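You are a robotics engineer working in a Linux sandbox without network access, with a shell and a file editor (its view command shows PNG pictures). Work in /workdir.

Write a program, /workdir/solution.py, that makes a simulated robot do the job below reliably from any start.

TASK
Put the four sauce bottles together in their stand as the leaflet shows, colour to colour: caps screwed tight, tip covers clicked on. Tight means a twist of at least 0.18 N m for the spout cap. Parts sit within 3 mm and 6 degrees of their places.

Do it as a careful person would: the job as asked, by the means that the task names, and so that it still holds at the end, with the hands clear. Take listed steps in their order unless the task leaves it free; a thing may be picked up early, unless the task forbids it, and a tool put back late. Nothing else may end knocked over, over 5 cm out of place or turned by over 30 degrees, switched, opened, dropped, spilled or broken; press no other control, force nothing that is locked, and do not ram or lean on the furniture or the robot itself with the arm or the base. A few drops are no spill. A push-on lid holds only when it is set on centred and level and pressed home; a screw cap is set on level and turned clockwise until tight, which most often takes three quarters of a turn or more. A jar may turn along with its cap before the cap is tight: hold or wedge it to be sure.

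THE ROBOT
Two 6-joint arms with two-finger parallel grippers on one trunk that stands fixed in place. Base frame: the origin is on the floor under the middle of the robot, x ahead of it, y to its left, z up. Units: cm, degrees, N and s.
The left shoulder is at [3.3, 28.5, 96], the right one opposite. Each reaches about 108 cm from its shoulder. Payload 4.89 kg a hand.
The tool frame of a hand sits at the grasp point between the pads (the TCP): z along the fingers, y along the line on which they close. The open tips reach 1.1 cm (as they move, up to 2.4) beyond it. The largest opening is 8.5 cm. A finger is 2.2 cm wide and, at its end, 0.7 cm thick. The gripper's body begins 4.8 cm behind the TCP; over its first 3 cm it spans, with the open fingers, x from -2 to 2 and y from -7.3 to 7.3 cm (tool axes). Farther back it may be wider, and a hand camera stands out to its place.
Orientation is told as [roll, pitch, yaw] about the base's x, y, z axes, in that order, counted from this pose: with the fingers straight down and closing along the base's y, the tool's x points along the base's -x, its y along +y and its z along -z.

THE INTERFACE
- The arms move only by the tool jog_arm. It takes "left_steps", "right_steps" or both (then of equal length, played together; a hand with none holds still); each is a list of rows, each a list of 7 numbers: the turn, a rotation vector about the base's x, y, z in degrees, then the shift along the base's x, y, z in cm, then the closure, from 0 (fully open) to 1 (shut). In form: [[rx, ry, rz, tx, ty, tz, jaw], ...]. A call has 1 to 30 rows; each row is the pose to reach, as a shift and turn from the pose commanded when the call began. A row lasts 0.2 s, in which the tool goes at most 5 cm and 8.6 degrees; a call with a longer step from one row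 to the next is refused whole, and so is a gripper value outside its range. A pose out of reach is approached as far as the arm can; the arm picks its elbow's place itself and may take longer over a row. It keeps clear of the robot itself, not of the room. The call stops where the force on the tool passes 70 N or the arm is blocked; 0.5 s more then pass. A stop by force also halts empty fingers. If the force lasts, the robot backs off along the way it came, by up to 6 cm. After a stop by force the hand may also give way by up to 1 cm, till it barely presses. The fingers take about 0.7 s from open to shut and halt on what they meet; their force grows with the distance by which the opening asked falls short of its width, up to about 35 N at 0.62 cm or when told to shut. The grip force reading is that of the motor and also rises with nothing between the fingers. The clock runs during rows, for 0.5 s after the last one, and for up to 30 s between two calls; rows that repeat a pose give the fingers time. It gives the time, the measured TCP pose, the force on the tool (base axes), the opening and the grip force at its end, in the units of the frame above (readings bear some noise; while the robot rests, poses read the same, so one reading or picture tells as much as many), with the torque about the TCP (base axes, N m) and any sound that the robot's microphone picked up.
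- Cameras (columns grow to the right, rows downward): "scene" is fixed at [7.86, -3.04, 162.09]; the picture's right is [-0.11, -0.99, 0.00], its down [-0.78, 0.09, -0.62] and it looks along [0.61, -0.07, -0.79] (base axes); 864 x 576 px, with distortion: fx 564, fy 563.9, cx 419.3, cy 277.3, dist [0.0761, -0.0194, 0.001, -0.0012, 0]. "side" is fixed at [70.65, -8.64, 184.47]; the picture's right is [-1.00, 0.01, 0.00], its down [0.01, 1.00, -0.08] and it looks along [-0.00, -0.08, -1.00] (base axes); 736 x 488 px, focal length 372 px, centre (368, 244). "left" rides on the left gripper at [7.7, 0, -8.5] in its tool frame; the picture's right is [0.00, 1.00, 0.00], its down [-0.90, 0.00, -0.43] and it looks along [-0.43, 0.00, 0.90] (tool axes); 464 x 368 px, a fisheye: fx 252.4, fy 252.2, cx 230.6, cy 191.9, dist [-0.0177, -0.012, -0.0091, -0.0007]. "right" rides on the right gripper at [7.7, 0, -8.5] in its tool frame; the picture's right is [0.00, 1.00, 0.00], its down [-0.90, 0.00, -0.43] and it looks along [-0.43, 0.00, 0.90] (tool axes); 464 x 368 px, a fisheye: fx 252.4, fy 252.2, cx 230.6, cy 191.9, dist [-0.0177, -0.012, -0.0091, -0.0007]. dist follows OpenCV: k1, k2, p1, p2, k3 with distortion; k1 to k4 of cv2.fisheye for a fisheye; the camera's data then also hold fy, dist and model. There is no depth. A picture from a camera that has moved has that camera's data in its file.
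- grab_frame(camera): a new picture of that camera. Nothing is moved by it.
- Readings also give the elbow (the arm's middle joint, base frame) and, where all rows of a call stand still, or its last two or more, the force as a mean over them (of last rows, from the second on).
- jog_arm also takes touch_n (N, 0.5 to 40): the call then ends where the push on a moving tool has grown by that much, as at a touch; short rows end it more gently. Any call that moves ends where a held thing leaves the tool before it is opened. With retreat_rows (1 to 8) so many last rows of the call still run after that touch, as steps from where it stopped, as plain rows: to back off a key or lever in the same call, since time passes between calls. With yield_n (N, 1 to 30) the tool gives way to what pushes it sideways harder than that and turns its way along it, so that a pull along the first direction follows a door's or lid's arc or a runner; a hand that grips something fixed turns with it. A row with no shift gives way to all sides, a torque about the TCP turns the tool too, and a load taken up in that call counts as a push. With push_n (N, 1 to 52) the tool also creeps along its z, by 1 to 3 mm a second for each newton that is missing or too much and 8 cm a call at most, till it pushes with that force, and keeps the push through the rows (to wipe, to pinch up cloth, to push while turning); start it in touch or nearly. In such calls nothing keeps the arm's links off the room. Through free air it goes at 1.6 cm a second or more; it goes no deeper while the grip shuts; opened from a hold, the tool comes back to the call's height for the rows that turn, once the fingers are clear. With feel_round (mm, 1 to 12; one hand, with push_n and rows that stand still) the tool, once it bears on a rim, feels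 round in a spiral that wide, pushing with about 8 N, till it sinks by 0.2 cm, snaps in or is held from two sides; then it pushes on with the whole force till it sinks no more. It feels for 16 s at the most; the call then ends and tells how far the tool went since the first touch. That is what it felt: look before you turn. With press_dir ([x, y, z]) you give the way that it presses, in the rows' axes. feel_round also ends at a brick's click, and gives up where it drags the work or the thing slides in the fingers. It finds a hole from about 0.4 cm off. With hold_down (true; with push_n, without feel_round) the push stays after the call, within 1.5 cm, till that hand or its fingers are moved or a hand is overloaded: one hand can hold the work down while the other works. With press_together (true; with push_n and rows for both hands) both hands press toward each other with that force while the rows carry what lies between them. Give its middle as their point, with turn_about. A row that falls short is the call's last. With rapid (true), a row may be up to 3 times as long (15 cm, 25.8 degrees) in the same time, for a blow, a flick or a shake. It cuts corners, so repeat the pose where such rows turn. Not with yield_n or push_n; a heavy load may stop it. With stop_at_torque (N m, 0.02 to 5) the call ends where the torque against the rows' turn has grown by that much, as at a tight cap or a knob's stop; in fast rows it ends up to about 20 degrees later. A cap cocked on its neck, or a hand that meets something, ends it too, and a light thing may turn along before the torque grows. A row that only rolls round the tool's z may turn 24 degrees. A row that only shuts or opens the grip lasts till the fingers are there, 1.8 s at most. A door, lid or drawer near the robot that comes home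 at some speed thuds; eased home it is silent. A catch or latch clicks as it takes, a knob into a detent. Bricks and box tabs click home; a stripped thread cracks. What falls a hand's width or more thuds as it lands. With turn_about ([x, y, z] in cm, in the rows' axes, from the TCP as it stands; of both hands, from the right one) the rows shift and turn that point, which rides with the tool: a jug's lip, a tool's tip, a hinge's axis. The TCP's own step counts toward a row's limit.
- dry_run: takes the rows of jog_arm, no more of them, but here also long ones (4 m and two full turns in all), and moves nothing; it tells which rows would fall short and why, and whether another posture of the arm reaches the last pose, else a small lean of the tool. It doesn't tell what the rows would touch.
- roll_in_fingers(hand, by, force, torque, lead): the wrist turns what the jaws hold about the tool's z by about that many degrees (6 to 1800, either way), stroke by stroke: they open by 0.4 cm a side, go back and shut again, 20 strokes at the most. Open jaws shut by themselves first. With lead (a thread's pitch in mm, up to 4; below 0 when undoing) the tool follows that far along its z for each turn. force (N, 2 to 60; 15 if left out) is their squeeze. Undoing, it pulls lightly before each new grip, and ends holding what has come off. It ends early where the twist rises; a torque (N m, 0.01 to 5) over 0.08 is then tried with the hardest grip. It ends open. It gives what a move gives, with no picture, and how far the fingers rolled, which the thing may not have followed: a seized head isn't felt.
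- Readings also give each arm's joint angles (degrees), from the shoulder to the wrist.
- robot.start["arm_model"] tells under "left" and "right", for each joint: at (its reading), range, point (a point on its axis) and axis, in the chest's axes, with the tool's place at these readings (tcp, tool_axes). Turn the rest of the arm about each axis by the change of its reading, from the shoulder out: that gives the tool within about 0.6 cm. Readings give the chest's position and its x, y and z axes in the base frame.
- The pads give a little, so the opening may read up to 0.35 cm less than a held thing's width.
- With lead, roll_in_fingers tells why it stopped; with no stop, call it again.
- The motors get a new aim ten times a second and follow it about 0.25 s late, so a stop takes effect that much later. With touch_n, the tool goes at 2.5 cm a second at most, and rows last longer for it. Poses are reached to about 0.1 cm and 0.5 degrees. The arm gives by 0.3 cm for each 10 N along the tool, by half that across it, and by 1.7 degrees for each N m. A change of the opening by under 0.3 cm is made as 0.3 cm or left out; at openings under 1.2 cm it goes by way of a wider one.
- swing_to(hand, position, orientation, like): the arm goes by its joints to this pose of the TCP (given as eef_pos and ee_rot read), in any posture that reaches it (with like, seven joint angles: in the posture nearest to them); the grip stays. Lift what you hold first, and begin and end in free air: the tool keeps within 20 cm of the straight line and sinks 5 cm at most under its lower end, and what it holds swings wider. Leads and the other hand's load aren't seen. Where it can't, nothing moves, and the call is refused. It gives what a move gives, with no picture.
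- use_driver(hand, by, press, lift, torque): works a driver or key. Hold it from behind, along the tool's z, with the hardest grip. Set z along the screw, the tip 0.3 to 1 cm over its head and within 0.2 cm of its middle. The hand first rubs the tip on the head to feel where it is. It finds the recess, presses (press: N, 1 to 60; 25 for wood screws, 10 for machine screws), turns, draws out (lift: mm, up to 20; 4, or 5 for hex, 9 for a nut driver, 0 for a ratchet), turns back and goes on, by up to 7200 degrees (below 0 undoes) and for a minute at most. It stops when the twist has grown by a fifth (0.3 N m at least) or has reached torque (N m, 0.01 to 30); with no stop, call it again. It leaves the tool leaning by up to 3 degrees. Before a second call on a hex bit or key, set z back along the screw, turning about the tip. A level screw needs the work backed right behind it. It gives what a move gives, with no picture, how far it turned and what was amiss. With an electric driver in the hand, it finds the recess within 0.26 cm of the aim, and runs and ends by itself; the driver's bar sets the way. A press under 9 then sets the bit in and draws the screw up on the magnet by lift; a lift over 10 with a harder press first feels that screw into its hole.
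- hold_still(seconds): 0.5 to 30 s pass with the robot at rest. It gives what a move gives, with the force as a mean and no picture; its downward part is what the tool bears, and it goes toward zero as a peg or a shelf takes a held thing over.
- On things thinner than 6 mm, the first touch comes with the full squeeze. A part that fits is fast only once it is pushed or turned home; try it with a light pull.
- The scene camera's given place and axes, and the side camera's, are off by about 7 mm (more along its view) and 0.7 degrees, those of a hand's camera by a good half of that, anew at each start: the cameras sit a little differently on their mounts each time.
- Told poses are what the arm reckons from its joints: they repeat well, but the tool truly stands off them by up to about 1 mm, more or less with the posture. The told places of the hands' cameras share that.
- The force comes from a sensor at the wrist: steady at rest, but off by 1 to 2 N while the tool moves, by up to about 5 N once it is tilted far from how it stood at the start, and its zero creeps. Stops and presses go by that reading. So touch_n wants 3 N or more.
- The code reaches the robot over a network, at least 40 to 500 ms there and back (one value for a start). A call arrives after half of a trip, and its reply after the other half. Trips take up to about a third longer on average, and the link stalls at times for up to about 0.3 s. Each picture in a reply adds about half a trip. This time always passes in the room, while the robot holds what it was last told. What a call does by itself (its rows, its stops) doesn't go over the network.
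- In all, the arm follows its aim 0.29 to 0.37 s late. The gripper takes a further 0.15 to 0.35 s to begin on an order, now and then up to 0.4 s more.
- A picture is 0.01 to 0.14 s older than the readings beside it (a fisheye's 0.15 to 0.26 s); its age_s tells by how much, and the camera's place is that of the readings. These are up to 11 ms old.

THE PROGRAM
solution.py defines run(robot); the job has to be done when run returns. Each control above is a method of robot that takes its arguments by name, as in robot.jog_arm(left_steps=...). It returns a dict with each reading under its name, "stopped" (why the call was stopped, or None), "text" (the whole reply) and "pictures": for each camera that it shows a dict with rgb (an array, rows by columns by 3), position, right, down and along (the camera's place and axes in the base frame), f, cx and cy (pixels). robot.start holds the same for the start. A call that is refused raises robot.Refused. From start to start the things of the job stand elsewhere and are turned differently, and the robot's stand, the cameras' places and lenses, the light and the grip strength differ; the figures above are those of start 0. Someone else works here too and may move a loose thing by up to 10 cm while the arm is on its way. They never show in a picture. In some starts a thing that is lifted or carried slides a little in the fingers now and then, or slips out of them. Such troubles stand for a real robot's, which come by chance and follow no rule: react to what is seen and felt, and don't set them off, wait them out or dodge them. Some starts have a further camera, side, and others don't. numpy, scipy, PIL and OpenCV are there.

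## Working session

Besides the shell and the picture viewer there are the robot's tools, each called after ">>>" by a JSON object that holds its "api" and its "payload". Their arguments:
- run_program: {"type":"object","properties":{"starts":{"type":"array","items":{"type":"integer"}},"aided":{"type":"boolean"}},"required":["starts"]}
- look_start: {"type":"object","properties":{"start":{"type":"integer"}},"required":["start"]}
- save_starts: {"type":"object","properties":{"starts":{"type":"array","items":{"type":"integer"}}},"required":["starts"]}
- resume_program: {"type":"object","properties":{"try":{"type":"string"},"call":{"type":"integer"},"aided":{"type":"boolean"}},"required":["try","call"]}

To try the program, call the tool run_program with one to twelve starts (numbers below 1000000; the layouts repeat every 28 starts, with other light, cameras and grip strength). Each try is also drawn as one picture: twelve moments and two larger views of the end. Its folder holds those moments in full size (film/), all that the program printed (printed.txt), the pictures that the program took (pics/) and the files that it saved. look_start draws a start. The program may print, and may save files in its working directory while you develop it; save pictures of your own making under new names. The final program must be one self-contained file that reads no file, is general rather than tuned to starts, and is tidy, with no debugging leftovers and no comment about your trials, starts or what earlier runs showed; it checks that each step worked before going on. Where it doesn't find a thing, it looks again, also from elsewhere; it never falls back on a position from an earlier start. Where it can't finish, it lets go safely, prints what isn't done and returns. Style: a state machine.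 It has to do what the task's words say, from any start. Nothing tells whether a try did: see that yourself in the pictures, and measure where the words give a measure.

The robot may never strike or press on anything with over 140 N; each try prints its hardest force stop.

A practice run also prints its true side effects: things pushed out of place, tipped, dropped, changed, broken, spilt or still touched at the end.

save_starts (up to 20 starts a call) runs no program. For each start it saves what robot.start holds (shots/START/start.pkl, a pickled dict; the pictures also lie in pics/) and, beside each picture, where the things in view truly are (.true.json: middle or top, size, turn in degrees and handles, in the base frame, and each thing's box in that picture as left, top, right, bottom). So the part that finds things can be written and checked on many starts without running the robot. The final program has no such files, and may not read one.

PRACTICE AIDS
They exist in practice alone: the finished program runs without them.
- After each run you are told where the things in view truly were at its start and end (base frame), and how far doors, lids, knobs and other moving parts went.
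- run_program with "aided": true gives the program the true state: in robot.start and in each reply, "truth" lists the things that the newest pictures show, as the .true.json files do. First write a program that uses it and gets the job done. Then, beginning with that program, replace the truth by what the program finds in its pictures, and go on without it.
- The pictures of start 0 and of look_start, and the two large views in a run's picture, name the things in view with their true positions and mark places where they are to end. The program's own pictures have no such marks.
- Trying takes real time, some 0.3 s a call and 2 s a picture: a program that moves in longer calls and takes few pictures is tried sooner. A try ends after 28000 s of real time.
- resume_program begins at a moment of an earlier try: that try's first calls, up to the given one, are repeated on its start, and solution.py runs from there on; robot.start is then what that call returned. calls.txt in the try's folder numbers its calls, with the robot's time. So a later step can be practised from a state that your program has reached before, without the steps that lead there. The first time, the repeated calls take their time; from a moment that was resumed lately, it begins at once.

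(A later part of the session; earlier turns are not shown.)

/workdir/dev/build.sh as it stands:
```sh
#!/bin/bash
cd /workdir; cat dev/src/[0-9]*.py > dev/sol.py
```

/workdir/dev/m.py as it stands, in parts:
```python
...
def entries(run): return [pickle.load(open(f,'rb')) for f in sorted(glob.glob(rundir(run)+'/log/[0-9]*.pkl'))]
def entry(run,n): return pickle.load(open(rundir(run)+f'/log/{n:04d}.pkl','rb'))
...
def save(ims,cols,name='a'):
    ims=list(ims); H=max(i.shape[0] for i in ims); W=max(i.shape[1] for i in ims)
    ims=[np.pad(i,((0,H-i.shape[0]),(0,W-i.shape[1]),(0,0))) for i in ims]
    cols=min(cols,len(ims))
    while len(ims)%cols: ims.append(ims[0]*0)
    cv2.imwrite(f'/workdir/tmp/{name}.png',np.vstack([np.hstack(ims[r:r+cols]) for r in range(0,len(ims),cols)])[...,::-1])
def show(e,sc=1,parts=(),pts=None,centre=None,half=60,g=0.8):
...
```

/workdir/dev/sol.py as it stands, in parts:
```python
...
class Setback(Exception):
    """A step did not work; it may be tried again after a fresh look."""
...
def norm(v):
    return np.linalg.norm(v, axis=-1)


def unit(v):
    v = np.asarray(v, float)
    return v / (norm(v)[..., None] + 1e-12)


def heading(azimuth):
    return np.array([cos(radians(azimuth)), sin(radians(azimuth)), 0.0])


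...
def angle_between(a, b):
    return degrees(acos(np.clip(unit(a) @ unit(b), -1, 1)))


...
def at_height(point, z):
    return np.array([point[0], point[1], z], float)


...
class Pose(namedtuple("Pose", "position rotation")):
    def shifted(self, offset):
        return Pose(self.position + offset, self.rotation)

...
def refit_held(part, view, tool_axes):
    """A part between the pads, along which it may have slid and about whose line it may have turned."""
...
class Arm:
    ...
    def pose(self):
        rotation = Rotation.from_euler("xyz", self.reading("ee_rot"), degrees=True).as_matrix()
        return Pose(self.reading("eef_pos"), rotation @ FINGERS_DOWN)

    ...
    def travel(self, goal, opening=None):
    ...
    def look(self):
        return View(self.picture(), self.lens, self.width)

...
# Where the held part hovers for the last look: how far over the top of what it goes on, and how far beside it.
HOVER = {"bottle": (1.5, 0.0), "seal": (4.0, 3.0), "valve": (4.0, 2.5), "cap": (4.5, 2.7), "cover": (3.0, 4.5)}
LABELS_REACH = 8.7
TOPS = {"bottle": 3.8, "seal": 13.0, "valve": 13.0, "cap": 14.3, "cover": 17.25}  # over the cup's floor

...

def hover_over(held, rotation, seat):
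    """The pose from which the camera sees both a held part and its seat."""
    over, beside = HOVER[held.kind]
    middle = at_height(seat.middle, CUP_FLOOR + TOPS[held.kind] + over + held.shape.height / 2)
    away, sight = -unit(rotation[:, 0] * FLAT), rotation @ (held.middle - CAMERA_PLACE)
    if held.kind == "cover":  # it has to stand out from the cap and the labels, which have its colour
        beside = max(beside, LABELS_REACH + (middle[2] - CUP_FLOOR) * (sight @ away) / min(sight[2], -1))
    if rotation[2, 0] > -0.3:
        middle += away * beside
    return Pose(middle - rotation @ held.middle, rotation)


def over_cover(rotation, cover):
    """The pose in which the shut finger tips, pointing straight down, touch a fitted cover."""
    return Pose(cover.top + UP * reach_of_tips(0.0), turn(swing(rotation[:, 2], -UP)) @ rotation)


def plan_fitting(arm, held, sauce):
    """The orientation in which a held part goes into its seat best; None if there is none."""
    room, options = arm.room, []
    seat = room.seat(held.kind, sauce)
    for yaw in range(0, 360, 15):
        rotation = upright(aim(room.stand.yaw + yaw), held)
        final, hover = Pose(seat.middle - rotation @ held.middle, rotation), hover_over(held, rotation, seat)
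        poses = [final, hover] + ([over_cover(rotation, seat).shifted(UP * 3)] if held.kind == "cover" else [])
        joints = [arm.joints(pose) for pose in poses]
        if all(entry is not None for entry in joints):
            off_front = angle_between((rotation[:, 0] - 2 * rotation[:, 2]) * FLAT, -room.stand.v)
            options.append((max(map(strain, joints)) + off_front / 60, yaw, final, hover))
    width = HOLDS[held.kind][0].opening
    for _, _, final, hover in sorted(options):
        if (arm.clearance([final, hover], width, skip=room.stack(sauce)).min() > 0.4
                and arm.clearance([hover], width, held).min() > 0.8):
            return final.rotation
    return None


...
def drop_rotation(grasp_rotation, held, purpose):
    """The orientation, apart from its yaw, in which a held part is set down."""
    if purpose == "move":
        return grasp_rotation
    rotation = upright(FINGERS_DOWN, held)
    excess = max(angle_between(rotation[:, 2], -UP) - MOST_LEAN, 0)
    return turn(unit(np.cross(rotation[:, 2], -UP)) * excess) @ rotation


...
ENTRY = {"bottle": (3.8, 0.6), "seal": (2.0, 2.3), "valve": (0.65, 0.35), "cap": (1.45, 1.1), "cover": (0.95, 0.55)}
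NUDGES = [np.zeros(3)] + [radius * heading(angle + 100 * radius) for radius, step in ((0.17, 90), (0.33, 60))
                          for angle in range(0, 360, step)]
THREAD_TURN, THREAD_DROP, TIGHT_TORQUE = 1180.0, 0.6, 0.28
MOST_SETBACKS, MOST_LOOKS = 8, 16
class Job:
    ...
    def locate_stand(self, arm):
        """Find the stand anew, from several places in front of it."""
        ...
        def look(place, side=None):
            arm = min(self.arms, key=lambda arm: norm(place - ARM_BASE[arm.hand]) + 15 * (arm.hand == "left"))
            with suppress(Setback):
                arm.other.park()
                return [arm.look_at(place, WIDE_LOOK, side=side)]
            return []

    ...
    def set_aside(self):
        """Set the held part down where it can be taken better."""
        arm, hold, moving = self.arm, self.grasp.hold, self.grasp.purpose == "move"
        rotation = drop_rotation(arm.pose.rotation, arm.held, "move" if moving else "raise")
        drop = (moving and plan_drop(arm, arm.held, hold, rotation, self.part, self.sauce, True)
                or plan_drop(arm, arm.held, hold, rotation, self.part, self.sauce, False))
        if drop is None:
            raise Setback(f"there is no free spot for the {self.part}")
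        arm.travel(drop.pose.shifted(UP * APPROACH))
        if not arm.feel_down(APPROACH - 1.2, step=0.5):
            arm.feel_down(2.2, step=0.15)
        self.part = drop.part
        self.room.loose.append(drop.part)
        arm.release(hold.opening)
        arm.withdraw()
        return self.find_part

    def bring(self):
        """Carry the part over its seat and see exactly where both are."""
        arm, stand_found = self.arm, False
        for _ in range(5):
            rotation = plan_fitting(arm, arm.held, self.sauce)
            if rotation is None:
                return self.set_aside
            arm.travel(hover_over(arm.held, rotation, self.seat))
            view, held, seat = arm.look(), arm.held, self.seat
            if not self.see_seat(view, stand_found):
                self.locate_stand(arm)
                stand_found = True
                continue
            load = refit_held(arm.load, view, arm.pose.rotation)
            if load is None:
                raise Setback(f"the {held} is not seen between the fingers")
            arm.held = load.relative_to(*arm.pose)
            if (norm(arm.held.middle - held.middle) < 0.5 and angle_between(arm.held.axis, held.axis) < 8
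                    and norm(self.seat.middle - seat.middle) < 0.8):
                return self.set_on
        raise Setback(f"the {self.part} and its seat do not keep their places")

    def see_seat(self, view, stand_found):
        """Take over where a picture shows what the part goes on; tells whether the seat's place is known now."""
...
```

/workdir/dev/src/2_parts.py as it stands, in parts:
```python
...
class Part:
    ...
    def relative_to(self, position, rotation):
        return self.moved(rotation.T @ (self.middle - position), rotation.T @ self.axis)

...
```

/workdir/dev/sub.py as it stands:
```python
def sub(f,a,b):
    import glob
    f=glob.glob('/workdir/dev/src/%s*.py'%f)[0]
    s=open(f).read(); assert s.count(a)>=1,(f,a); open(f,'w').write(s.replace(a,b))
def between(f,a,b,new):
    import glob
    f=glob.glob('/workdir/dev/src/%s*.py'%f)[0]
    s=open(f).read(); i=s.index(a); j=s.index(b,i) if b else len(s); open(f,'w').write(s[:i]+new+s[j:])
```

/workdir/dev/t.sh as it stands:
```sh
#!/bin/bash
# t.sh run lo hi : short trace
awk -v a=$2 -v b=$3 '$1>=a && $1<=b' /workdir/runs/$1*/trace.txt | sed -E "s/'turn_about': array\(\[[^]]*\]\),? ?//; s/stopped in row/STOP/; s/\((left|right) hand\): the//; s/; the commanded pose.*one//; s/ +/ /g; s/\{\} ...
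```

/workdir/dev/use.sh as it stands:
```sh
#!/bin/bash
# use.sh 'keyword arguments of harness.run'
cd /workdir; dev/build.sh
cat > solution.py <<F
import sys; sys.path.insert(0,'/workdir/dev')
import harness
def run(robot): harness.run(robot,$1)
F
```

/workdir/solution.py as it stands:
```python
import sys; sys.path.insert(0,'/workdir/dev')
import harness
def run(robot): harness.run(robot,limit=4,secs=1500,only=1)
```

View /workdir/tmp/a.png

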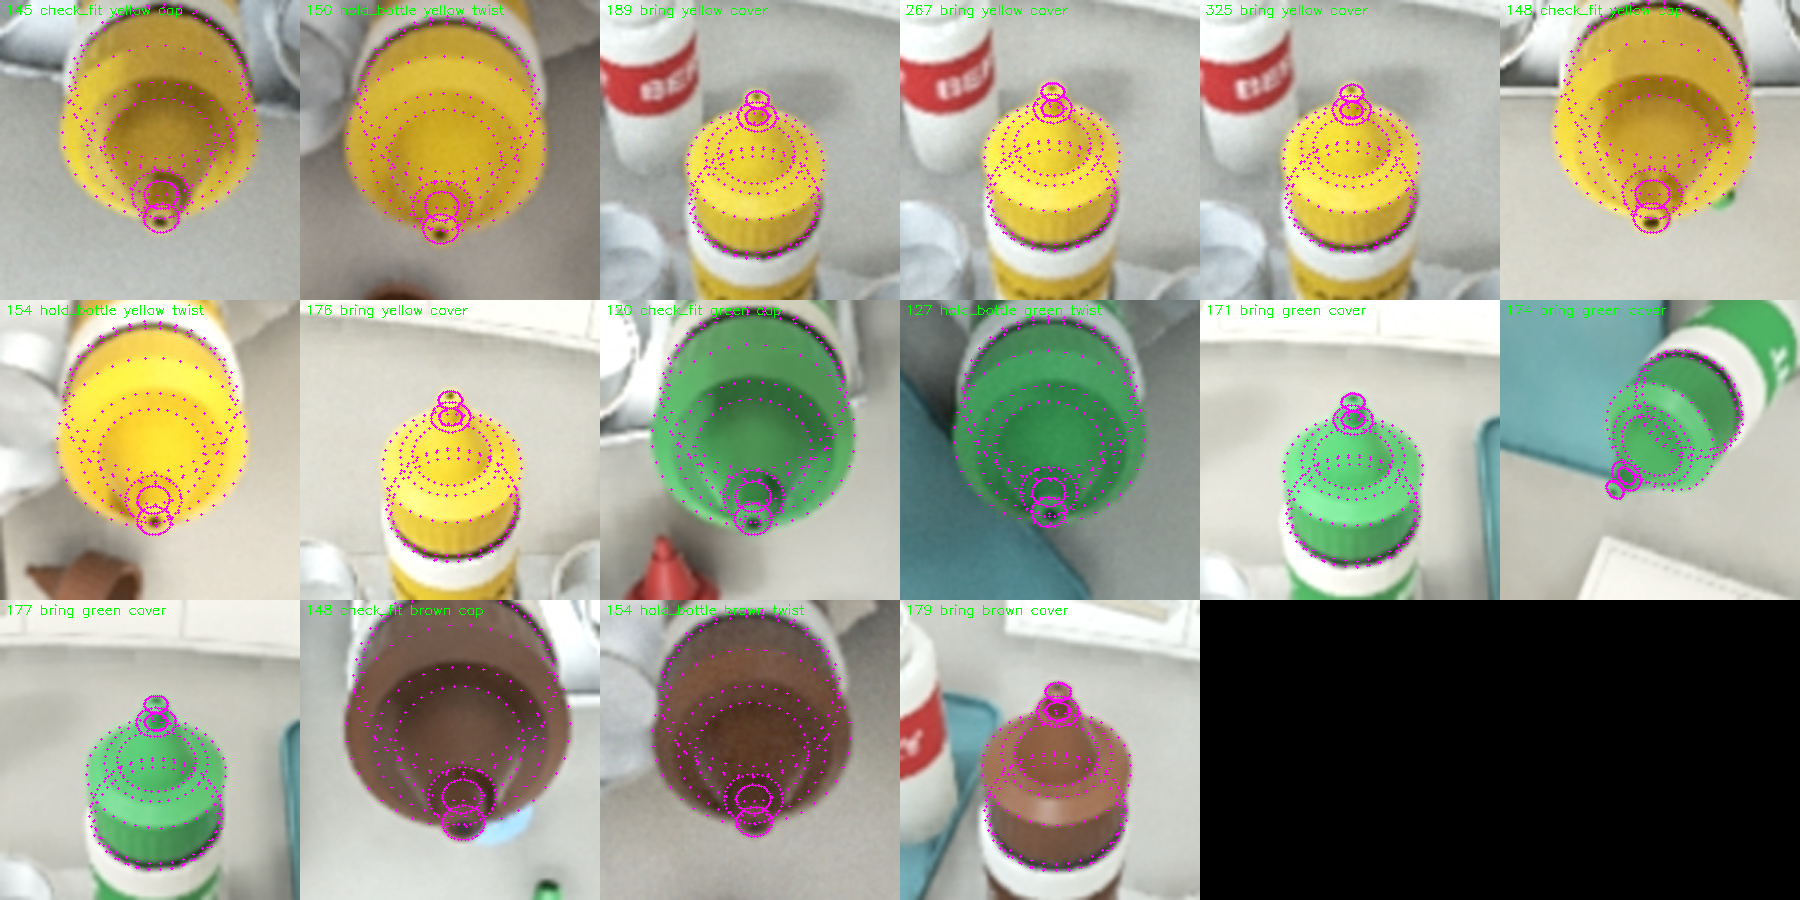

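```bash
cd /workdir/dev && ./t.sh 036_start29 227 243 200; echo; ./t.sh 036_start29 303 314 200; python - <<'E'
from m import *
ims=[]
for n in [e['n'] for e in entries('036_start29') if 235<e['n']<245 or 310<e['n']<316]:
    e=entry('036_start29',n); ims.append(show(e,2,[e['part']] if e['part'] else [],centre=[58.5,4.5,72.8],half=75))
save(ims,6)
E
```

```text
227 recover r 3 [0. 0. 0. 0. 0. 0. 1.] -> [69.74, 9.08, 92.26] [-0.3, 48.6, -122.9] F [-0.3, -0.3, 0.3] T [-0.01, -0.01, 0.02] w 1.41 t 483.1
228 recover r 3 [0. 0. 0. 0. 0. 3. 1.] -> [69.74, 9.07, 95.27] [-0.3, 48.6, -122.9] F [-0.5, -0.3, 0.5] T [-0.03, -0.01, 0.01] w 1.41 t 484.4
229 set_aside r 20 [-0.02 -0.31 82.64 -8.41 -6.07 -2.73 1. ] -> [61.31, 3.02, 92.55] [0.7, 48.5, -39.4] F [1.0, 1.3, -0.4] T [-0.1, 0.14, 0.14] w 1.41 t 489.3
230 set_aside r 6 [ -0.27 0.27 -0.11 -0.72 -0.23 -13.5 1. ] -> [60.62, 2.8, 79.07] [-0.3, 48.4, -40.1] F [1.2, 1.3, -0.8] T [-0.06, 0.19, 0.18] w 1.41 t 491.2
231 set_aside r 8 [ 0. 0. 0. -0. -0. -3.3 1. ] {'touch_n': 4} -> [60.63, 2.81, 75.75] [-0.3, 48.4, -40.1] F [1.0, 1.3, -0.9] T [-0.06, 0.18, 0.17] w 1.41 t 493.5
232 set_aside r 16 [ 0. 0. 0. -0. -0. -2.2 1. ] {'touch_n': 4} -> [60.67, 2.8, 74.39] [-0.3, 48.4, -40.1] F [1.0, 1.4, -0.3] T [-0.1, 0.14, 0.15] w 1.41 STOP 13 as much as was asked; the commanded pos
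233 set_aside r 3 [0. 0. 0. 0. 0. 0. 0.68] -> [60.66, 2.81, 74.39] [-0.3, 48.4, -40.1] F [0.9, 1.4, -0.4] T [-0.09, 0.15, 0.16] w 2.75 t 498.3
234 set_aside r 4 [ 0. 0. 0. 1.42 -1.18 4.1 0.68] -> [62.05, 1.68, 78.47] [-0.2, 48.3, -40.1] F [1.1, 1.0, -1.5] T [0.01, 0.24, 0.12] w 2.75 t 499.8
235 find_part r 20 [ -4.31 -51.1 65.6 -2.09 3.09 8.44 0.3 ] -> [59.95, 4.73, 86.94] [0.2, 0.1, 30.0] F [0.7, 0.4, 0.0] T [-0.04, 0.1, 0.0] w 6.05 t 505.0
236 find_part r 4 [-0.12 -0.19 0. -0.13 -0.04 -6.04 0.3 ] -> [59.81, 4.61, 80.89] [0.2, 0.1, 30.0] F [-0.1, 0.4, 0.0] T [-0.04, 0.0, -0.01] w 6.05 t 506.5
237 find_part picture right
238 search r 5 [-0.12 -0.19 0. -0.86 -0.42 9.11 0.3 ] -> [58.92, 4.24, 90.06] [-0.2, -0.1, 30.0] F [0.4, 0.1, -0.4] T [0.02, 0.08, -0.02] w 6.05 t 508.4
239 search picture right
240 search r 15 [-0.05 0.24 90. 0.03 -0.05 -0.06 0.3 ] -> [59.01, 4.22, 89.94] [-0.1, -0.1, 119.9] F [1.0, 0.3, -0.1] T [-0.02, 0.14, -0.01] w 6.05 t 512.3
241 search picture right
242 find_part r 19 [ -0.08 0.14 -89.9 -0.98 2.44 -9.28 0.3 ] -> [58.03, 6.61, 80.68] [0.1, 0.2, 30.2] F [0.9, 0.1, 0.3] T [0.0, 0.14, 0.0] w 6.05 t 518.0
243 find_part picture right

303 recover r 3 [0. 0. 0. 0. 0. 0. 1.] -> [69.75, 9.18, 92.21] [0.1, 48.0, -122.7] F [-0.5, -0.6, 0.7] T [-0.01, 0.0, 0.01] w 1.36 t 632.7
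304 recover r 3 [0. 0. 0. 0. 0. 3. 1.] -> [69.76, 9.17, 95.28] [0.1, 48.1, -122.7] F [-0.2, -0.4, 0.5] T [-0.01, 0.01, 0.04] w 1.36 t 634.1
305 set_aside r 20 [-53.56 -18.49 69.99 -2.06 1.49 2.15 1. ] -> [67.73, 10.65, 97.41] [11.4, -4.3, -42.7] F [0.6, -0.2, 0.4] T [0.06, 0.09, 0.03] w 1.36 t 639.1
306 set_aside r 20 [-44.9 40.59 116.12 -8.77 -3.38 5.1 1. ] -> [58.98, 7.33, 102.53] [-15.5, 39.0, 74.1] F [2.3, -0.5, -0.9] T [-0.01, 0.25, -0.23] w 1.36 t 643.8
307 set_aside r 14 [ -8.36 11.62 15.12 -1.08 -0.37 -23.47 1. ] -> [57.92, 6.91, 79.07] [-0.2, 47.8, 100.0] F [1.3, -0.2, -0.2] T [0.01, 0.15, -0.12] w 1.36 t 647.3
308 set_aside r 8 [ 0. 0. 0. -0. -0. -3.3 1. ] {'touch_n': 4} -> [57.84, 6.91, 75.75] [-0.2, 47.8, 100.0] F [1.7, -1.1, -0.5] T [0.06, 0.17, -0.15] w 1.36 t 649.6
309 set_aside r 16 [ 0. 0. 0. -0. -0. -2.2 1. ] {'touch_n': 4} -> [57.86, 6.91, 74.41] [-0.2, 47.9, 100.0] F [1.6, -0.3, 0.4] T [0.04, 0.17, -0.15] w 1.36 STOP 12 as much as was asked; the commanded p
310 set_aside r 3 [0. 0. 0. 0. 0. 0. 0.68] -> [57.86, 6.91, 74.41] [-0.2, 47.8, 100.0] F [1.7, -0.2, 0.1] T [0.04, 0.19, -0.16] w 2.68 t 654.3
311 set_aside r 4 [ 0. 0. 0. -0.33 1.79 4.11 0.68] -> [57.49, 8.7, 78.55] [-0.2, 47.8, 100.0] F [1.7, -0.8, -0.5] T [0.02, 0.16, -0.19] w 2.68 t 655.8
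312 find_part r 20 [ 26.12 -47.42 -84.11 0.94 -3.33 10.06 0.3 ] -> [58.46, 5.4, 88.64] [-19.6, 1.9, 1.1] F [0.7, 0.2, 0.1] T [0.0, 0.12, -0.05] w 5.96 t 661.0
313 find_part r 16 [ 16.93 -11.83 -60.8 0.28 -1.37 -7.74 0.3 ] -> [58.77, 4.01, 80.8] [-0.1, -0.2, -60.1] F [0.9, -0.4, 0.2] T [0.07, 0.15, 0.0] w 5.96 t 664.9
314 find_part picture right
```

View /workdir/tmp/a.png

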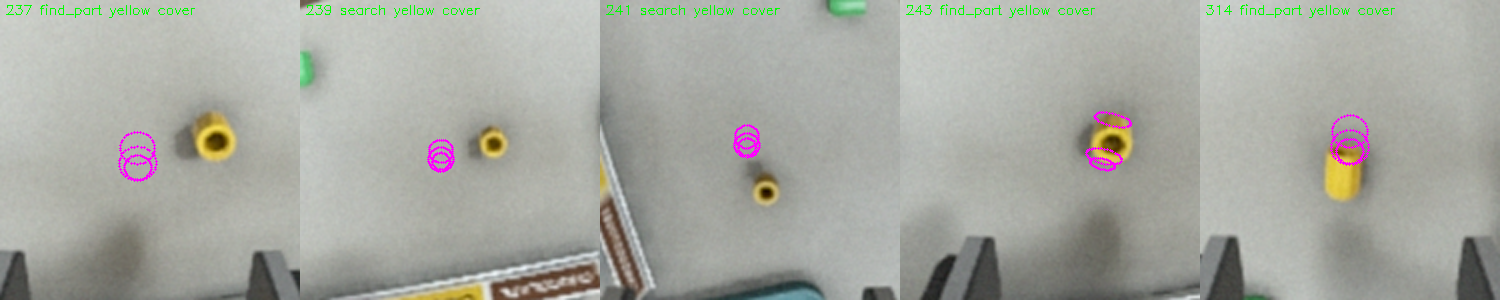

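```bash
cd /workdir/dev && python - <<'E'
from sub import *
between('7_','def hover_over(','def over_cover(','''def hover_over(held, rotation, seat, shun=CAP_BACKDROP):
    """The pose from which the camera sees both a held part and its seat.

    The line of sight past a cover keeps off a circle (radius, height) round the seat that has its colour.
    """
    over, beside = HOVER[held.kind]
    height = TOPS[held.kind] + over + held.shape.height / 2
    away, sight = -unit(rotation[:, 0] * FLAT), rotation @ (held.middle - CAMERA_PLACE)
    if held.kind == "cover":
        beside = max(beside, shun[0] + (height - shun[1]) * (sight @ away) / min(sight[2], -1))
    middle = at_height(seat.middle, CUP_FLOOR + height) + away * beside * (rotation[2, 0] > -0.3)
    return Pose(middle - rotation @ held.middle, rotation)


''')
sub('7_','LABELS_REACH = 8.7\n','CAP_BACKDROP, LABEL_BACKDROP = (4.2, 14.0), (8.7, 0.0)\n')
sub('7_','"cover": (3.0, 4.5)}','"cover": (2.2, 4.0)}')
sub('7_','''    if purpose == "move":
        return grasp_rotation
''','''    if purpose != "raise":
        return grasp_rotation
''')
sub('7_','''        poses = [final, hover] + ([over_cover(rotation, seat).shifted(UP * 3)] if held.kind == "cover" else [])
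''','''        poses = [final, hover]
        if held.kind == "cover":
            poses += [hover_over(held, rotation, seat, LABEL_BACKDROP), over_cover(rotation, seat).shifted(UP * 3)]
''')
sub('8_','''        rotation = drop_rotation(arm.pose.rotation, arm.held, "move" if moving else "raise")
''','''        rotation = drop_rotation(self.grasp.pose.rotation, arm.held, self.grasp.purpose)
''')
sub('8_','''            arm.travel(hover_over(arm.held, rotation, self.seat))
            view, held, seat = arm.look(), arm.held, self.seat
            if not self.see_seat(view, stand_found):
                self.locate_stand(arm)
                stand_found = True
                continue
            load = refit_held(arm.load, view, arm.pose.rotation)
            if load is None:
                raise Setback(f"the {held} is not seen between the fingers")
            arm.held = load.relative_to(*arm.pose)
            if (norm(arm.held.middle - held.middle) < 0.5 and angle_between(arm.held.axis, held.axis) < 8
                    and norm(self.seat.middle - seat.middle) < 0.8):
                return self.set_on
        raise Setback(f"the {self.part} and its seat do not keep their places")
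''','''            held, seat = arm.held, self.seat
            arm.travel(hover_over(held, rotation, seat, LABEL_BACKDROP))
            view = arm.look()
            self.see_load(view)
            if norm(arm.held.middle - held.middle) > 0.5 or angle_between(arm.held.axis, held.axis) > 8:
                continue
            if self.kind == "cover":
                arm.travel(hover_over(arm.held, rotation, seat))
                view = arm.look()
            if not self.see_seat(view, stand_found):
                self.locate_stand(arm)
                stand_found = True
            elif norm(self.seat.middle - seat.middle) < 0.8:
                return self.set_on
        raise Setback(f"the {self.part} and its seat do not keep their places")

    def see_load(self, view):
        """Take over how a picture shows the part between the fingers."""
        arm = self.arm
        load = refit_held(arm.load, view, arm.pose.rotation)
        if load is None:
            raise Setback(f"the {arm.held} is not seen between the fingers")
        arm.held = load.relative_to(*arm.pose)
''')
sub('8_','''NUDGES = [np.zeros(3)] + [radius * heading(angle + 100 * radius) for radius, step in ((0.17, 90), (0.33, 60))
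                          for angle in range(0, 360, step)]
''','''NUDGES = [np.zeros(3)] + [radius * heading(first + angle) for radius, first in ((0.19, 0), (0.33, 30))
                          for angle in (0, 120, 240, 60, 180, 300)]
''')
E
./use.sh "limit=8,secs=4000"; for s in 29 31 41 51; do echo $s; grep -h 'tighten' ../runs/036_start$s/trace.txt | sed -E 's/.*(\[[-0-9. ]+\]) \{.*T \[.*, ([-0-9.]+)\] w ([0-9.]+).*/\2/' | grep -v tighten | tr '\n' ' '; echo; done; ls ../runs/036_start29
```

```text
29
0.03 -0.13 0.5 0.02 0.01 0.1 0.17 
31
0.0 -0.05 0.3 0.0 0.0 0.03 0.0 
41
0.0 0.08 0.28 0.21 0.18 0.17 0.17 0.14 0.23 0.32 -0.01 -0.02 -0.01 -0.02 
51
0.0 0.14 0.54 0.01 -0.02 0.56 0.5 
calls.txt
film
film.png
log
pics
printed.txt
solution.py
trace.txt
```

>>> {"api": "run_program", "payload": {"starts": [31,38,42,29]}}

```text
start 31: the program ran to its end; ended at 1798 s after 744 calls; force stops 0; side effects: none; picture: runs/037_start31/film.png
truly, at the start (base frame, cm): bottle stand middle [66.0, -7.0, 74.4], turned -45.0 degrees; chocolate bottle middle [46.9, 17.7, 79.1], turned -45.0 degrees; neck seal middle [38.0, 16.0, 73.6], turned -45.0 degrees; drip valve middle [84.5, -51.0, 73.0], turned 133.0 degrees; caramel bottle middle [41.8, 22.1, 79.1], turned 142.0 degrees; neck seal middle [44.4, 9.6, 73.6], turned -45.0 degrees; drip valve middle [86.5, -27.5, 73.6], turned -45.0 degrees; berry bottle middle [61.8, 35.0, 78.5], turned 25.0 degrees; neck seal middle [36.6, 8.2, 73.6], turned -45.0 degrees; drip valve middle [77.3, -40.4, 73.3], turned -34.0 degrees; mint bottle middle [34.4, 0.6, 78.5], turned 38.0 degrees; neck seal middle [43.7, 1.8, 73.6], turned -45.0 degrees; drip valve middle [94.3, -44.3, 73.0], turned 103.0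 degrees; spout cap middle [78.6, -5.9, 73.7], turned -86.0 degrees; tip cover middle [63.5, -26.1, 72.7], turned 120.0 degrees; spout cap middle [108.6, -17.4, 74.2], turned 151.0 degrees
truly, at the end (base frame, cm): bottle stand middle [65.9, -7.1, 74.4], turned -45.0 degrees; chocolate bottle middle [59.0, 1.2, 79.5], turned -124.0 degrees; neck seal middle [59.1, 1.1, 84.4], turned 116.0 degrees; drip valve middle [63.9, -3.9, 86.3], turned 4.0 degrees; caramel bottle middle [63.9, -3.9, 79.5], turned -62.0 degrees; neck seal middle [68.9, -9.0, 84.4], turned 99.0 degrees; drip valve middle [59.0, 1.2, 86.3], turned -109.0 degrees; berry bottle middle [69.0, -8.9, 79.5], turned -62.0 degrees; neck seal middle [63.9, -3.9, 84.4], turned 33.0 degrees; drip valve middle [73.9, -14.2, 86.3], turned 46.0 degrees; mint bottle middle [73.9, -14.1, 79.5], turned 163.0 degrees; neck seal middle [73.9, -14.1, 84.4], turned 155.0 degrees; drip valve middle [69.0, -8.9, 86.3], turned 21.0 degrees; spout cap middle [59.0, 1.2, 87.4], turned 100.0 degrees; tip cover middle [59.0, 1.2, 90.2], turned -167.0 degrees; spout cap middle [63.9, -3.9, 87.4], turned 123.0 degrees
18 [36.49  8.22 73.65] tilt 0 az 0 right fit 0 lean 0
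[140] red seal t=327.6
    140 [44.29  9.66 73.65] tilt 0 az 0 right fit 0 lean 0
[163] green seal t=375.6
    163 [43.61  1.92 73.65] tilt 0 az 0 right fit 0 lean 0
    182 push_seal [] stopped in row 5 (right hand): the held thing left the tool; the commanded pose is now the measured one
[188] brown valve t=435.3
    188 [ 86.44 -27.42  73.59] tilt 1 az 179 right fit 0 lean 0
[204] yellow valve t=470.8
    204 [ 84.49 -50.93  72.98] tilt 0 az 140 right fit 0 lean 0
[222] red valve t=508.9
    222 [ 77.25 -40.24  73.16] tilt 142 az -25 right move 1 lean 18
    237 [ 94.21 -44.25  72.99] tilt 1 az 159 right raise 0 lean 15
    245 set_aside [] stopped in row 12 (right hand): the held thing left the tool; the commanded pose is now the measured one
Setback in set_aside: the blue valve has slipped.
    248 search
    252 [ 88.81 -30.77  73.58] tilt 0 az 169 right fit 0 lean 0
[269] green valve t=622.8
    269 [ 78.03 -31.57  73.72] tilt 136 az 56 right raise 1 lean 45
    283 [ 78.2  -29.11  73.59] tilt 1 az 166 right fit 0 lean 0
[301] brown cap t=692.8
    301 [78.47 -5.82 73.65] tilt 120 az -86 right raise 0 lean 50
    316 [ 77.38 -28.74  75.36] tilt 0 az 133 right fit 0 lean 0
[360] yellow cap t=840.2
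    360 [108.61 -17.35  74.24] tilt 89 az 150 right move 2 lean 41
    373 [ 78.33 -28.82  74.85] tilt 89 az -168 right raise 0 lean 38
    386 [ 78.16 -28.47  75.37] tilt 1 az 144 right fit 0 lean 0
[430] red cap t=1022.5
    430 [ 89.66 -13.57  75.38] tilt 1 az 44 right fit 0 lean 0
[472] green cap t=1130.8
    472 [ 93.58 -21.49  74.82] tilt 90 az -121 right raise 0 lean 45
Setback in pick_up: the green cap has moved.
[479] green cap t=1149.3
    479 [ 95.25 -20.13  75.37] tilt 0 az -172 right raise 0 lean 8
    491 [ 78.3  -28.5   75.37] tilt 1 az 95 right fit 0 lean 0
[530] brown twist t=1275.1
[545] yellow twist t=1317.6
[569] red twist t=1374.8
[589] green twist t=1426.8
[613] brown cover t=1488.4
    613 [ 63.48 -26.01  72.66] tilt 90 az 31 right fit 0 lean 38
[650] yellow cover t=1573.0
    650 [ 50.6  -17.69  72.66] tilt 90 az 174 right fit 0 lean 45
[677] red cover t=1631.0
    677 [104.36 -29.98  72.66] tilt 90 az 98 right move 1 lean 23
    691 [ 78.99 -29.27  73.26] tilt 90 az 176 right fit 0 lean 45
[716] green cover t=1725.8
    716 [ 58.25 -12.9   72.66] tilt 90 az -106 right fit 0 lean 45
[742] green cover t=1789.3
All four bottles are put together.
calls 744 t 1797.8 cpu 69 setbacks 2

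start 38: the program ran to its end; ended at 2059 s after 862 calls; force stops 0; side effects: none; picture: runs/037_start38/film.png
truly, at the start (base frame, cm): bottle stand middle [73.0, -14.1, 74.4], turned -45.0 degrees; chocolate bottle middle [54.0, 10.7, 79.1], turned -45.0 degrees; neck seal middle [45.1, 8.9, 73.6], turned -45.0 degrees; drip valve middle [72.3, -39.4, 73.0], turned 29.0 degrees; caramel bottle middle [40.0, -4.7, 78.5], turned -28.0 degrees; neck seal middle [51.5, 2.5, 73.6], turned -45.0 degrees; drip valve middle [94.4, -32.6, 73.6], turned -47.0 degrees; berry bottle middle [57.1, -15.1, 78.5], turned 46.0 degrees; neck seal middle [43.7, 1.1, 73.6], turned -45.0 degrees; drip valve middle [88.3, -33.5, 73.6], turned -47.0 degrees; mint bottle middle [76.1, 0.9, 78.5], turned 67.0 degrees; neck seal middle [50.8, -5.2, 73.6], turned -45.0 degrees; drip valve middle [95.0, -56.4, 73.0], turned -139.0 degrees; spout cap middle [103.6, -24.1, 75.3], turned -47.0 degrees; tip cover middle [77.7, -43.6, 72.7], turned -13.0 degrees; spout cap middle [84.2, -8.0, 74.2], turned -74.0 degrees
truly, at the end (base frame, cm): bottle stand middle [73.0, -14.1, 74.4], turned -45.0 degrees; chocolate bottle middle [66.1, -5.9, 79.5], turned -121.0 degrees; neck seal middle [66.1, -6.0, 84.4], turned -42.0 degrees; drip valve middle [71.1, -11.1, 86.3], turned -39.0 degrees; caramel bottle middle [71.1, -11.0, 79.5], turned -126.0 degrees; neck seal middle [81.1, -21.0, 84.4], turned -69.0 degrees; drip valve middle [76.1, -15.9, 86.3], turned -124.0 degrees; berry bottle middle [76.1, -16.0, 79.5], turned -46.0 degrees; neck seal middle [76.1, -16.0, 84.4], turned -77.0 degrees; drip valve middle [66.1, -5.9, 86.3], turned -95.0 degrees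; mint bottle middle [81.1, -21.0, 79.5], turned -32.0 degrees; neck seal middle [71.1, -11.1, 84.4], turned -68.0 degrees; drip valve middle [81.1, -21.0, 86.3], turned 147.0 degrees; spout cap middle [66.1, -5.9, 87.4], turned 178.0 degrees; tip cover middle [66.1, -5.9, 90.2], turned -168.0 degrees; spout cap middle [71.1, -11.0, 87.4], turned 46.0 degrees
t hand): the held thing left the tool; the commanded pose is now the measured one
[153] green seal t=333.2
    153 [51.39  2.58 73.65] tilt 0 az 0 right fit 0 lean 0
[174] brown valve t=378.2
    174 [ 88.36 -33.38  73.59] tilt 1 az 175 right fit 0 lean 0
[190] yellow valve t=411.0
    190 [ 72.3  -39.36  72.98] tilt 0 az 145 right fit 0 lean 0
[206] red valve t=443.3
    206 [ 94.41 -32.55  73.59] tilt 0 az 165 right fit 0 lean 0
[224] green valve t=477.6
    224 [ 94.98 -56.37  72.98] tilt 0 az -161 right fit 0 lean 0
[241] brown cap t=513.2
    241 [103.45 -24.15  75.36] tilt 0 az -156 right raise 0 lean 23
    256 [ 70.44 -29.36  74.77] tilt 0 az 131 right fit 0 lean 0
[298] yellow cap t=653.9
    298 [84.15 -8.01 74.23] tilt 90 az -74 right raise 0 lean 23
    312 [59.13  7.72 75.37] tilt 1 az 70 right fit 0 lean 0
[354] red cap t=799.9
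    354 [ 98.14 -18.87  75.37] tilt 1 az 115 right raise 0 lean 15
    369 [59.64  8.1  75.36] tilt 0 az 162 right fit 0 lean 0
[410] green cap t=942.3
    410 [ 96.76 -25.59  75.38] tilt 1 az 159 right raise 0 lean 8
    426 [ 70.37 -29.43  74.76] tilt 0 az 104 right fit 0 lean 0
[468] brown twist t=1084.5
[483] yellow twist t=1128.4
[499] red twist t=1173.3
[516] green twist t=1221.9
[534] brown cover t=1270.2
    534 [ 77.62 -43.5   72.66] tilt 90 az -103 right fit 0 lean 45
Setback in bring: the brown cover is not seen between the fingers.
    555 [ 70.31 -29.43  72.66] tilt 90 az 177 right fit 0 lean 45
Setback in bring: the brown cover is not seen between the fingers.
    573 [ 70.36 -29.36  72.66] tilt 90 az 178 right fit 0 lean 45
Setback in bring: the brown cover is not seen between the fingers.
    591 [ 70.45 -29.47  72.66] tilt 90 az 177 left fit 0 lean 45
[636] yellow cover t=1523.3
    636 [ 77.31 -37.55  72.66] tilt 90 az -7 right move 2 lean 8
    654 [ 70.23 -28.71  72.66] tilt 90 az -80 right fit 0 lean 45
Setback in set_on: the yellow cover does not go into its seat.
    722 [ 69.51 -28.81  72.66] tilt 90 az 40 right move 0 lean 0
    737 [ 69.73 -28.64  72.66] tilt 90 az -139 right fit 0 lean 45
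[768] red cover t=1819.4
    768 [ 91.05 -47.69  73.26] tilt 90 az 49 right move 4 lean 0
    784 [ 70.33 -29.4   72.66] tilt 90 az 166 right fit 0 lean 45
[814] green cover t=1930.7
    814 [ 90.15 -11.9   72.66] tilt 90 az 142 left raise 0 lean 45
    832 [59.59  8.12 73.5 ] tilt 0 az -172 right fit 0 lean 0
[860] green cover t=2050.5
All four bottles are put together.
calls 862 t 2059.2 cpu 79 setbacks 4

start 42: the program ran to its end; ended at 2117 s after 952 calls; force stops 0; side effects: none; picture: runs/037_start42/film.png
truly, at the start (base frame, cm): bottle stand middle [71.8, -7.0, 74.4], turned -51.0 degrees; chocolate bottle middle [54.0, 17.7, 79.1], turned -45.0 degrees; neck seal middle [45.1, 16.0, 73.6], turned -45.0 degrees; drip valve middle [86.0, 6.1, 73.0], turned 138.0 degrees; caramel bottle middle [56.0, 26.3, 79.1], turned -45.0 degrees; neck seal middle [51.5, 9.6, 73.6], turned -45.0 degrees; drip valve middle [93.5, -27.5, 73.6], turned -45.0 degrees; berry bottle middle [55.0, -9.3, 78.5], turned -63.0 degrees; neck seal middle [43.7, 8.2, 73.6], turned -45.0 degrees; drip valve middle [72.7, -25.4, 73.0], turned 85.0 degrees; mint bottle middle [66.8, 34.1, 78.5], turned -127.0 degrees; neck seal middle [50.8, 1.8, 73.6], turned -45.0 degrees; drip valve middle [83.3, -39.4, 73.3], turned -79.0 degrees; spout cap middle [102.4, -18.7, 75.3], turned -45.0 degrees; tip cover middle [103.9, -36.9, 72.7], turned 118.0 degrees; spout cap middle [103.1, -26.5, 75.3], turned -45.0 degrees
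truly, at the end (base frame, cm): bottle stand middle [71.8, -7.0, 74.4], turned -51.0 degrees; chocolate bottle middle [65.7, 1.9, 79.5], turned -134.0 degrees; neck seal middle [65.7, 1.8, 84.4], turned 120.0 degrees; drip valve middle [79.1, -14.7, 86.3], turned 50.0 degrees; caramel bottle middle [70.2, -3.6, 79.5], turned -158.0 degrees; neck seal middle [79.1, -14.8, 84.4], turned -83.0 degrees; drip valve middle [65.7, 1.9, 86.3], turned -105.0 degrees; berry bottle middle [74.7, -9.2, 79.5], turned 155.0 degrees; neck seal middle [74.7, -9.2, 84.4], turned -113.0 degrees; drip valve middle [70.2, -3.6, 86.3], turned 18.0 degrees; mint bottle middle [79.1, -14.7, 79.5], turned 114.0 degrees; neck seal middle [70.2, -3.7, 84.4], turned -69.0 degrees; drip valve middle [74.7, -9.1, 86.3], turned 71.0 degrees; spout cap middle [65.7, 1.9, 87.4], turned 170.0 degrees; tip cover middle [65.7, 1.9, 90.2], turned -176.0 degrees; spout cap middle [70.2, -3.6, 87.4], turned -170.0 degrees
 1 az -165 right fit 0 lean 0
[197] yellow valve t=417.8
    197 [ 72.69 -25.3   72.99] tilt 1 az -173 right fit 0 lean 0
[214] red valve t=451.8
    214 [ 83.33 -39.24  73.19] tilt 145 az -14 right move 1 lean 17
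    229 [ 85.08 -31.92  73.59] tilt 0 az -52 right fit 0 lean 0
Setback in pick_up: the fingers have closed to 1.77 cm on the blue valve.
[239] red valve t=516.1
    239 [ 84.71 -28.07  73.58] tilt 0 az 62 right fit 0 lean 0
Setback in set_on: the blue valve does not go into its seat.
    300 [ 85.37 -31.6   73.59] tilt 0 az -46 right fit 0 lean 0
Setback in set_on: the blue valve does not go into its seat.
    359 [ 84.88 -26.35  73.74] tilt 136 az -100 right raise 1 lean 53
    374 [ 85.51 -29.94  73.6 ] tilt 1 az 133 right fit 0 lean 0
[393] green valve t=804.3
    393 [86.    6.28 72.98] tilt 0 az 101 right raise 0 lean 8
    408 [59.62 14.67 73.59] tilt 1 az 144 right fit 0 lean 0
[425] brown cap t=866.1
    425 [102.37 -18.67  75.36] tilt 0 az 132 right raise 0 lean 23
    438 [ 85.38 -29.12  75.37] tilt 1 az 168 right fit 0 lean 0
[480] yellow cap t=996.3
    480 [103.17 -26.4   75.37] tilt 1 az -144 right raise 0 lean 23
    494 [ 85.34 -29.09  75.39] tilt 1 az 52 right fit 0 lean 0
[537] red cap t=1130.8
    537 [79.24 10.78 74.22] tilt 90 az 80 left raise 0 lean 30
    554 [59.4  14.47 75.36] tilt 0 az -155 right fit 0 lean 0
[600] green cap t=1299.0
    600 [ 95.69 -20.33  75.38] tilt 1 az -154 right raise 0 lean 8
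    613 [ 85.34 -29.1   75.37] tilt 1 az 123 right fit 0 lean 0
[656] brown twist t=1431.2
[671] yellow twist t=1472.8
[686] red twist t=1513.7
[702] green twist t=1557.0
[721] brown cover t=1606.3
    721 [103.86 -36.78  72.66] tilt 90 az 29 right move 3 lean 23
    740 [ 85.25 -29.09  73.26] tilt 90 az 168 right fit 0 lean 45
Setback in bring: the brown cover is not seen between the fingers.
    762 [ 85.22 -29.09  73.26] tilt 90 az -172 right fit 0 lean 45
Setback in bring: the brown cover is not seen between the fingers.
    780 [ 85.28 -29.02  73.26] tilt 90 az -172 right fit 0 lean 45
[823] yellow cover t=1838.9
    823 [ 68.66 -18.54  72.66] tilt 90 az -116 right fit 0 lean 45
[852] red cover t=1902.3
    852 [ 64.05 -22.77  72.66] tilt 90 az 77 right fit 0 lean 38
[904] green cover t=2002.9
    904 [111.   -33.66  72.66] tilt 90 az 30 right move 0 lean 53
    918 [ 85.23 -29.16  73.26] tilt 90 az 89 right fit 0 lean 38
[950] green cover t=2108.1
All four bottles are put together.
calls 952 t 2116.8 cpu 90 setbacks 5

start 29: the program ran to its end; ended at 1562 s after 732 calls; force stops 0; side effects: none; picture: runs/037_start29/film.png
truly, at the start (base frame, cm): bottle stand middle [72.6, 8.2, 74.4], turned -48.0 degrees; chocolate bottle middle [54.0, 31.9, 79.1], turned -45.0 degrees; neck seal middle [45.1, 30.1, 73.6], turned -45.0 degrees; drip valve middle [90.5, -34.0, 73.0], turned -66.0 degrees; caramel bottle middle [63.8, 31.7, 79.1], turned 30.0 degrees; neck seal middle [51.5, 23.7, 73.6], turned -45.0 degrees; drip valve middle [95.0, -11.4, 73.6], turned -45.0 degrees; berry bottle middle [72.6, 24.3, 78.5], turned -144.0 degrees; neck seal middle [43.7, 22.3, 73.6], turned -45.0 degrees; drip valve middle [70.1, -9.9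, 73.0], turned 79.0 degrees; mint bottle middle [64.9, 50.7, 78.5], turned -89.0 degrees; neck seal middle [50.8, 16.0, 73.6], turned -45.0 degrees; drip valve middle [75.1, -13.3, 73.0], turned 149.0 degrees; spout cap middle [88.6, 14.4, 73.7], turned -78.0 degrees; tip cover middle [83.9, -24.8, 72.7], turned -28.0 degrees; spout cap middle [104.6, -10.3, 75.3], turned -45.0 degrees
truly, at the end (base frame, cm): bottle stand middle [72.6, 8.2, 74.4], turned -48.0 degrees; chocolate bottle middle [66.0, 16.7, 79.5], turned -165.0 degrees; neck seal middle [70.7, 11.3, 84.4], turned 113.0 degrees; drip valve middle [66.0, 16.6, 86.3], turned -130.0 degrees; caramel bottle middle [70.7, 11.4, 79.5], turned -37.0 degrees; neck seal middle [80.4, 0.7, 84.4], turned 129.0 degrees; drip valve middle [80.3, 0.7, 86.3], turned -117.0 degrees; berry bottle middle [75.5, 6.1, 79.5], turned 81.0 degrees; neck seal middle [75.5, 6.0, 84.4], turned 43.0 degrees; drip valve middle [75.5, 6.0, 86.3], turned -85.0 degrees; mint bottle middle [80.3, 0.8, 79.5], turned 175.0 degrees; neck seal middle [66.0, 16.6, 84.4], turned -72.0 degrees; drip valve middle [70.7, 11.3, 86.3], turned 83.0 degrees; spout cap middle [66.0, 16.7, 87.4], turned -124.0 degrees; tip cover middle [66.0, 16.7, 90.2], turned -156.0 degrees; spout cap middle [70.7, 11.4, 87.4], turned -176.0 degrees
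.34 78.5 ] tilt 0 az 0 left fit 0 lean 0
[74] green bottle t=155.5
    74 [64.96 50.79 78.5 ] tilt 0 az 0 left fit 0 lean 0
[91] brown seal t=188.4
    91 [50.68 15.97 73.65] tilt 0 az 0 right fit 0 lean 0
[117] yellow seal t=246.7
    117 [45.   30.09 73.65] tilt 0 az 0 right fit 0 lean 0
    138 push_seal [] stopped in row 4 (right hand): the held thing left the tool; the commanded pose is now the measured one
[141] red seal t=289.6
    141 [43.6  22.3  73.65] tilt 0 az 0 right fit 0 lean 0
[162] green seal t=328.7
    162 [51.37 23.73 73.65] tilt 0 az 0 right fit 0 lean 0
[183] brown valve t=368.2
    183 [ 90.51 -33.87  72.99] tilt 1 az 149 right fit 0 lean 0
[201] yellow valve t=399.9
    201 [ 75.03 -13.26  72.98] tilt 0 az -166 right fit 0 lean 0
[218] red valve t=429.6
    218 [70.05 -9.8  72.99] tilt 1 az -175 right fit 0 lean 0
[234] green valve t=456.2
    234 [ 95.03 -11.27  73.58] tilt 0 az 125 right raise 0 lean 8
    248 [58.11  5.05 72.98] tilt 0 az 111 right fit 0 lean 0
[265] brown cap t=512.7
    265 [88.44 14.36 73.64] tilt 121 az 3 right move 0 lean 30
    282 [57.96  4.81 73.63] tilt 120 az 180 right raise 0 lean 53
    295 [58.62  4.58 74.75] tilt 0 az 173 right fit 0 lean 0
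[336] yellow cap t=675.1
    336 [104.58 -10.31  75.38] tilt 1 az 101 right raise 0 lean 38
    352 [58.26  5.12 74.77] tilt 1 az -106 right fit 0 lean 0
[395] red cap t=808.2
    395 [102.11 -27.12  74.21] tilt 90 az -58 right move 0 lean 17
    409 [58.41  5.07 74.21] tilt 90 az -98 right raise 0 lean 45
Setback in pick_up: the red cap has moved.
[416] red cap t=859.1
    416 [58.42  5.11 74.21] tilt 90 az -99 right raise 0 lean 45
    430 [58.16  5.14 74.76] tilt 0 az 161 right fit 0 lean 0
[475] green cap t=992.5
    475 [97.16 -4.29 75.38] tilt 1 az 95 right raise 0 lean 23
    488 [58.19  5.1  74.76] tilt 0 az -118 right fit 0 lean 0
[530] brown twist t=1117.9
[544] yellow twist t=1153.9
[559] red twist t=1189.1
[583] green twist t=1238.8
[600] brown cover t=1280.6
    600 [ 83.8  -24.78  72.66] tilt 90 az -118 right fit 0 lean 45
[631] yellow cover t=1346.5
    631 [ 91.78 -26.37  73.26] tilt 90 az 138 right move 4 lean 0
    646 [58.2   5.05 72.66] tilt 90 az -162 right fit 0 lean 45
[673] red cover t=1435.9
    673 [72.57 -3.86 72.66] tilt 90 az -75 right fit 0 lean 53
[700] green cover t=1492.9
    700 [58.48 -4.81 72.66] tilt 90 az 37 right fit 0 lean 38
[730] green cover t=1552.7
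All four bottles are put together.
calls 732 t 1562.2 cpu 66 setbacks 1
```

```bash
cd /workdir; ls runs/037_start42/film; grep -h -E 'Setback|left the tool|heard|search' runs/037_*/printed.txt | cut -c1-110 | sort | uniq -c; for s in 29 31 38 42; do echo $s snaps $(grep -c snap runs/037_start$s/trace.txt) other sounds $(grep heard runs/037_start$s/trace.txt | grep -vc snap); done
```

```text
00_0s.png
01_74s.png
02_128s.png
03_203s.png
04_321s.png
05_509s.png
06_776s.png
07_961s.png
08_1187s.png
09_1467s.png
10_1811s.png
11_2117s.png
      1     138 push_seal [] stopped in row 4 (right hand): the held thing left the tool; the commanded pose is now th
      1     150 push_seal [] stopped in row 4 (right hand): the held thing left the tool; the commanded pose is now th
      1     159 push_seal [] stopped in row 4 (right hand): the held thing left the tool; the commanded pose is now th
      1     182 push_seal [] stopped in row 5 (right hand): the held thing left the tool; the commanded pose is now th
      1     245 set_aside [] stopped in row 12 (right hand): the held thing left the tool; the commanded pose is now t
      1     248 search
      5 Setback in bring: the brown cover is not seen between the fingers.
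      1 Setback in pick_up: the fingers have closed to 1.77 cm on the blue valve.
      1 Setback in pick_up: the green cap has moved.
      1 Setback in pick_up: the red cap has moved.
      1 Setback in set_aside: the blue valve has slipped.
      2 Setback in set_on: the blue valve does not go into its seat.
      1 Setback in set_on: the yellow cover does not go into its seat.
29 snaps 4 other sounds 0
31 snaps 4 other sounds 0
38 snaps 4 other sounds 0
42 snaps 4 other sounds 0
```

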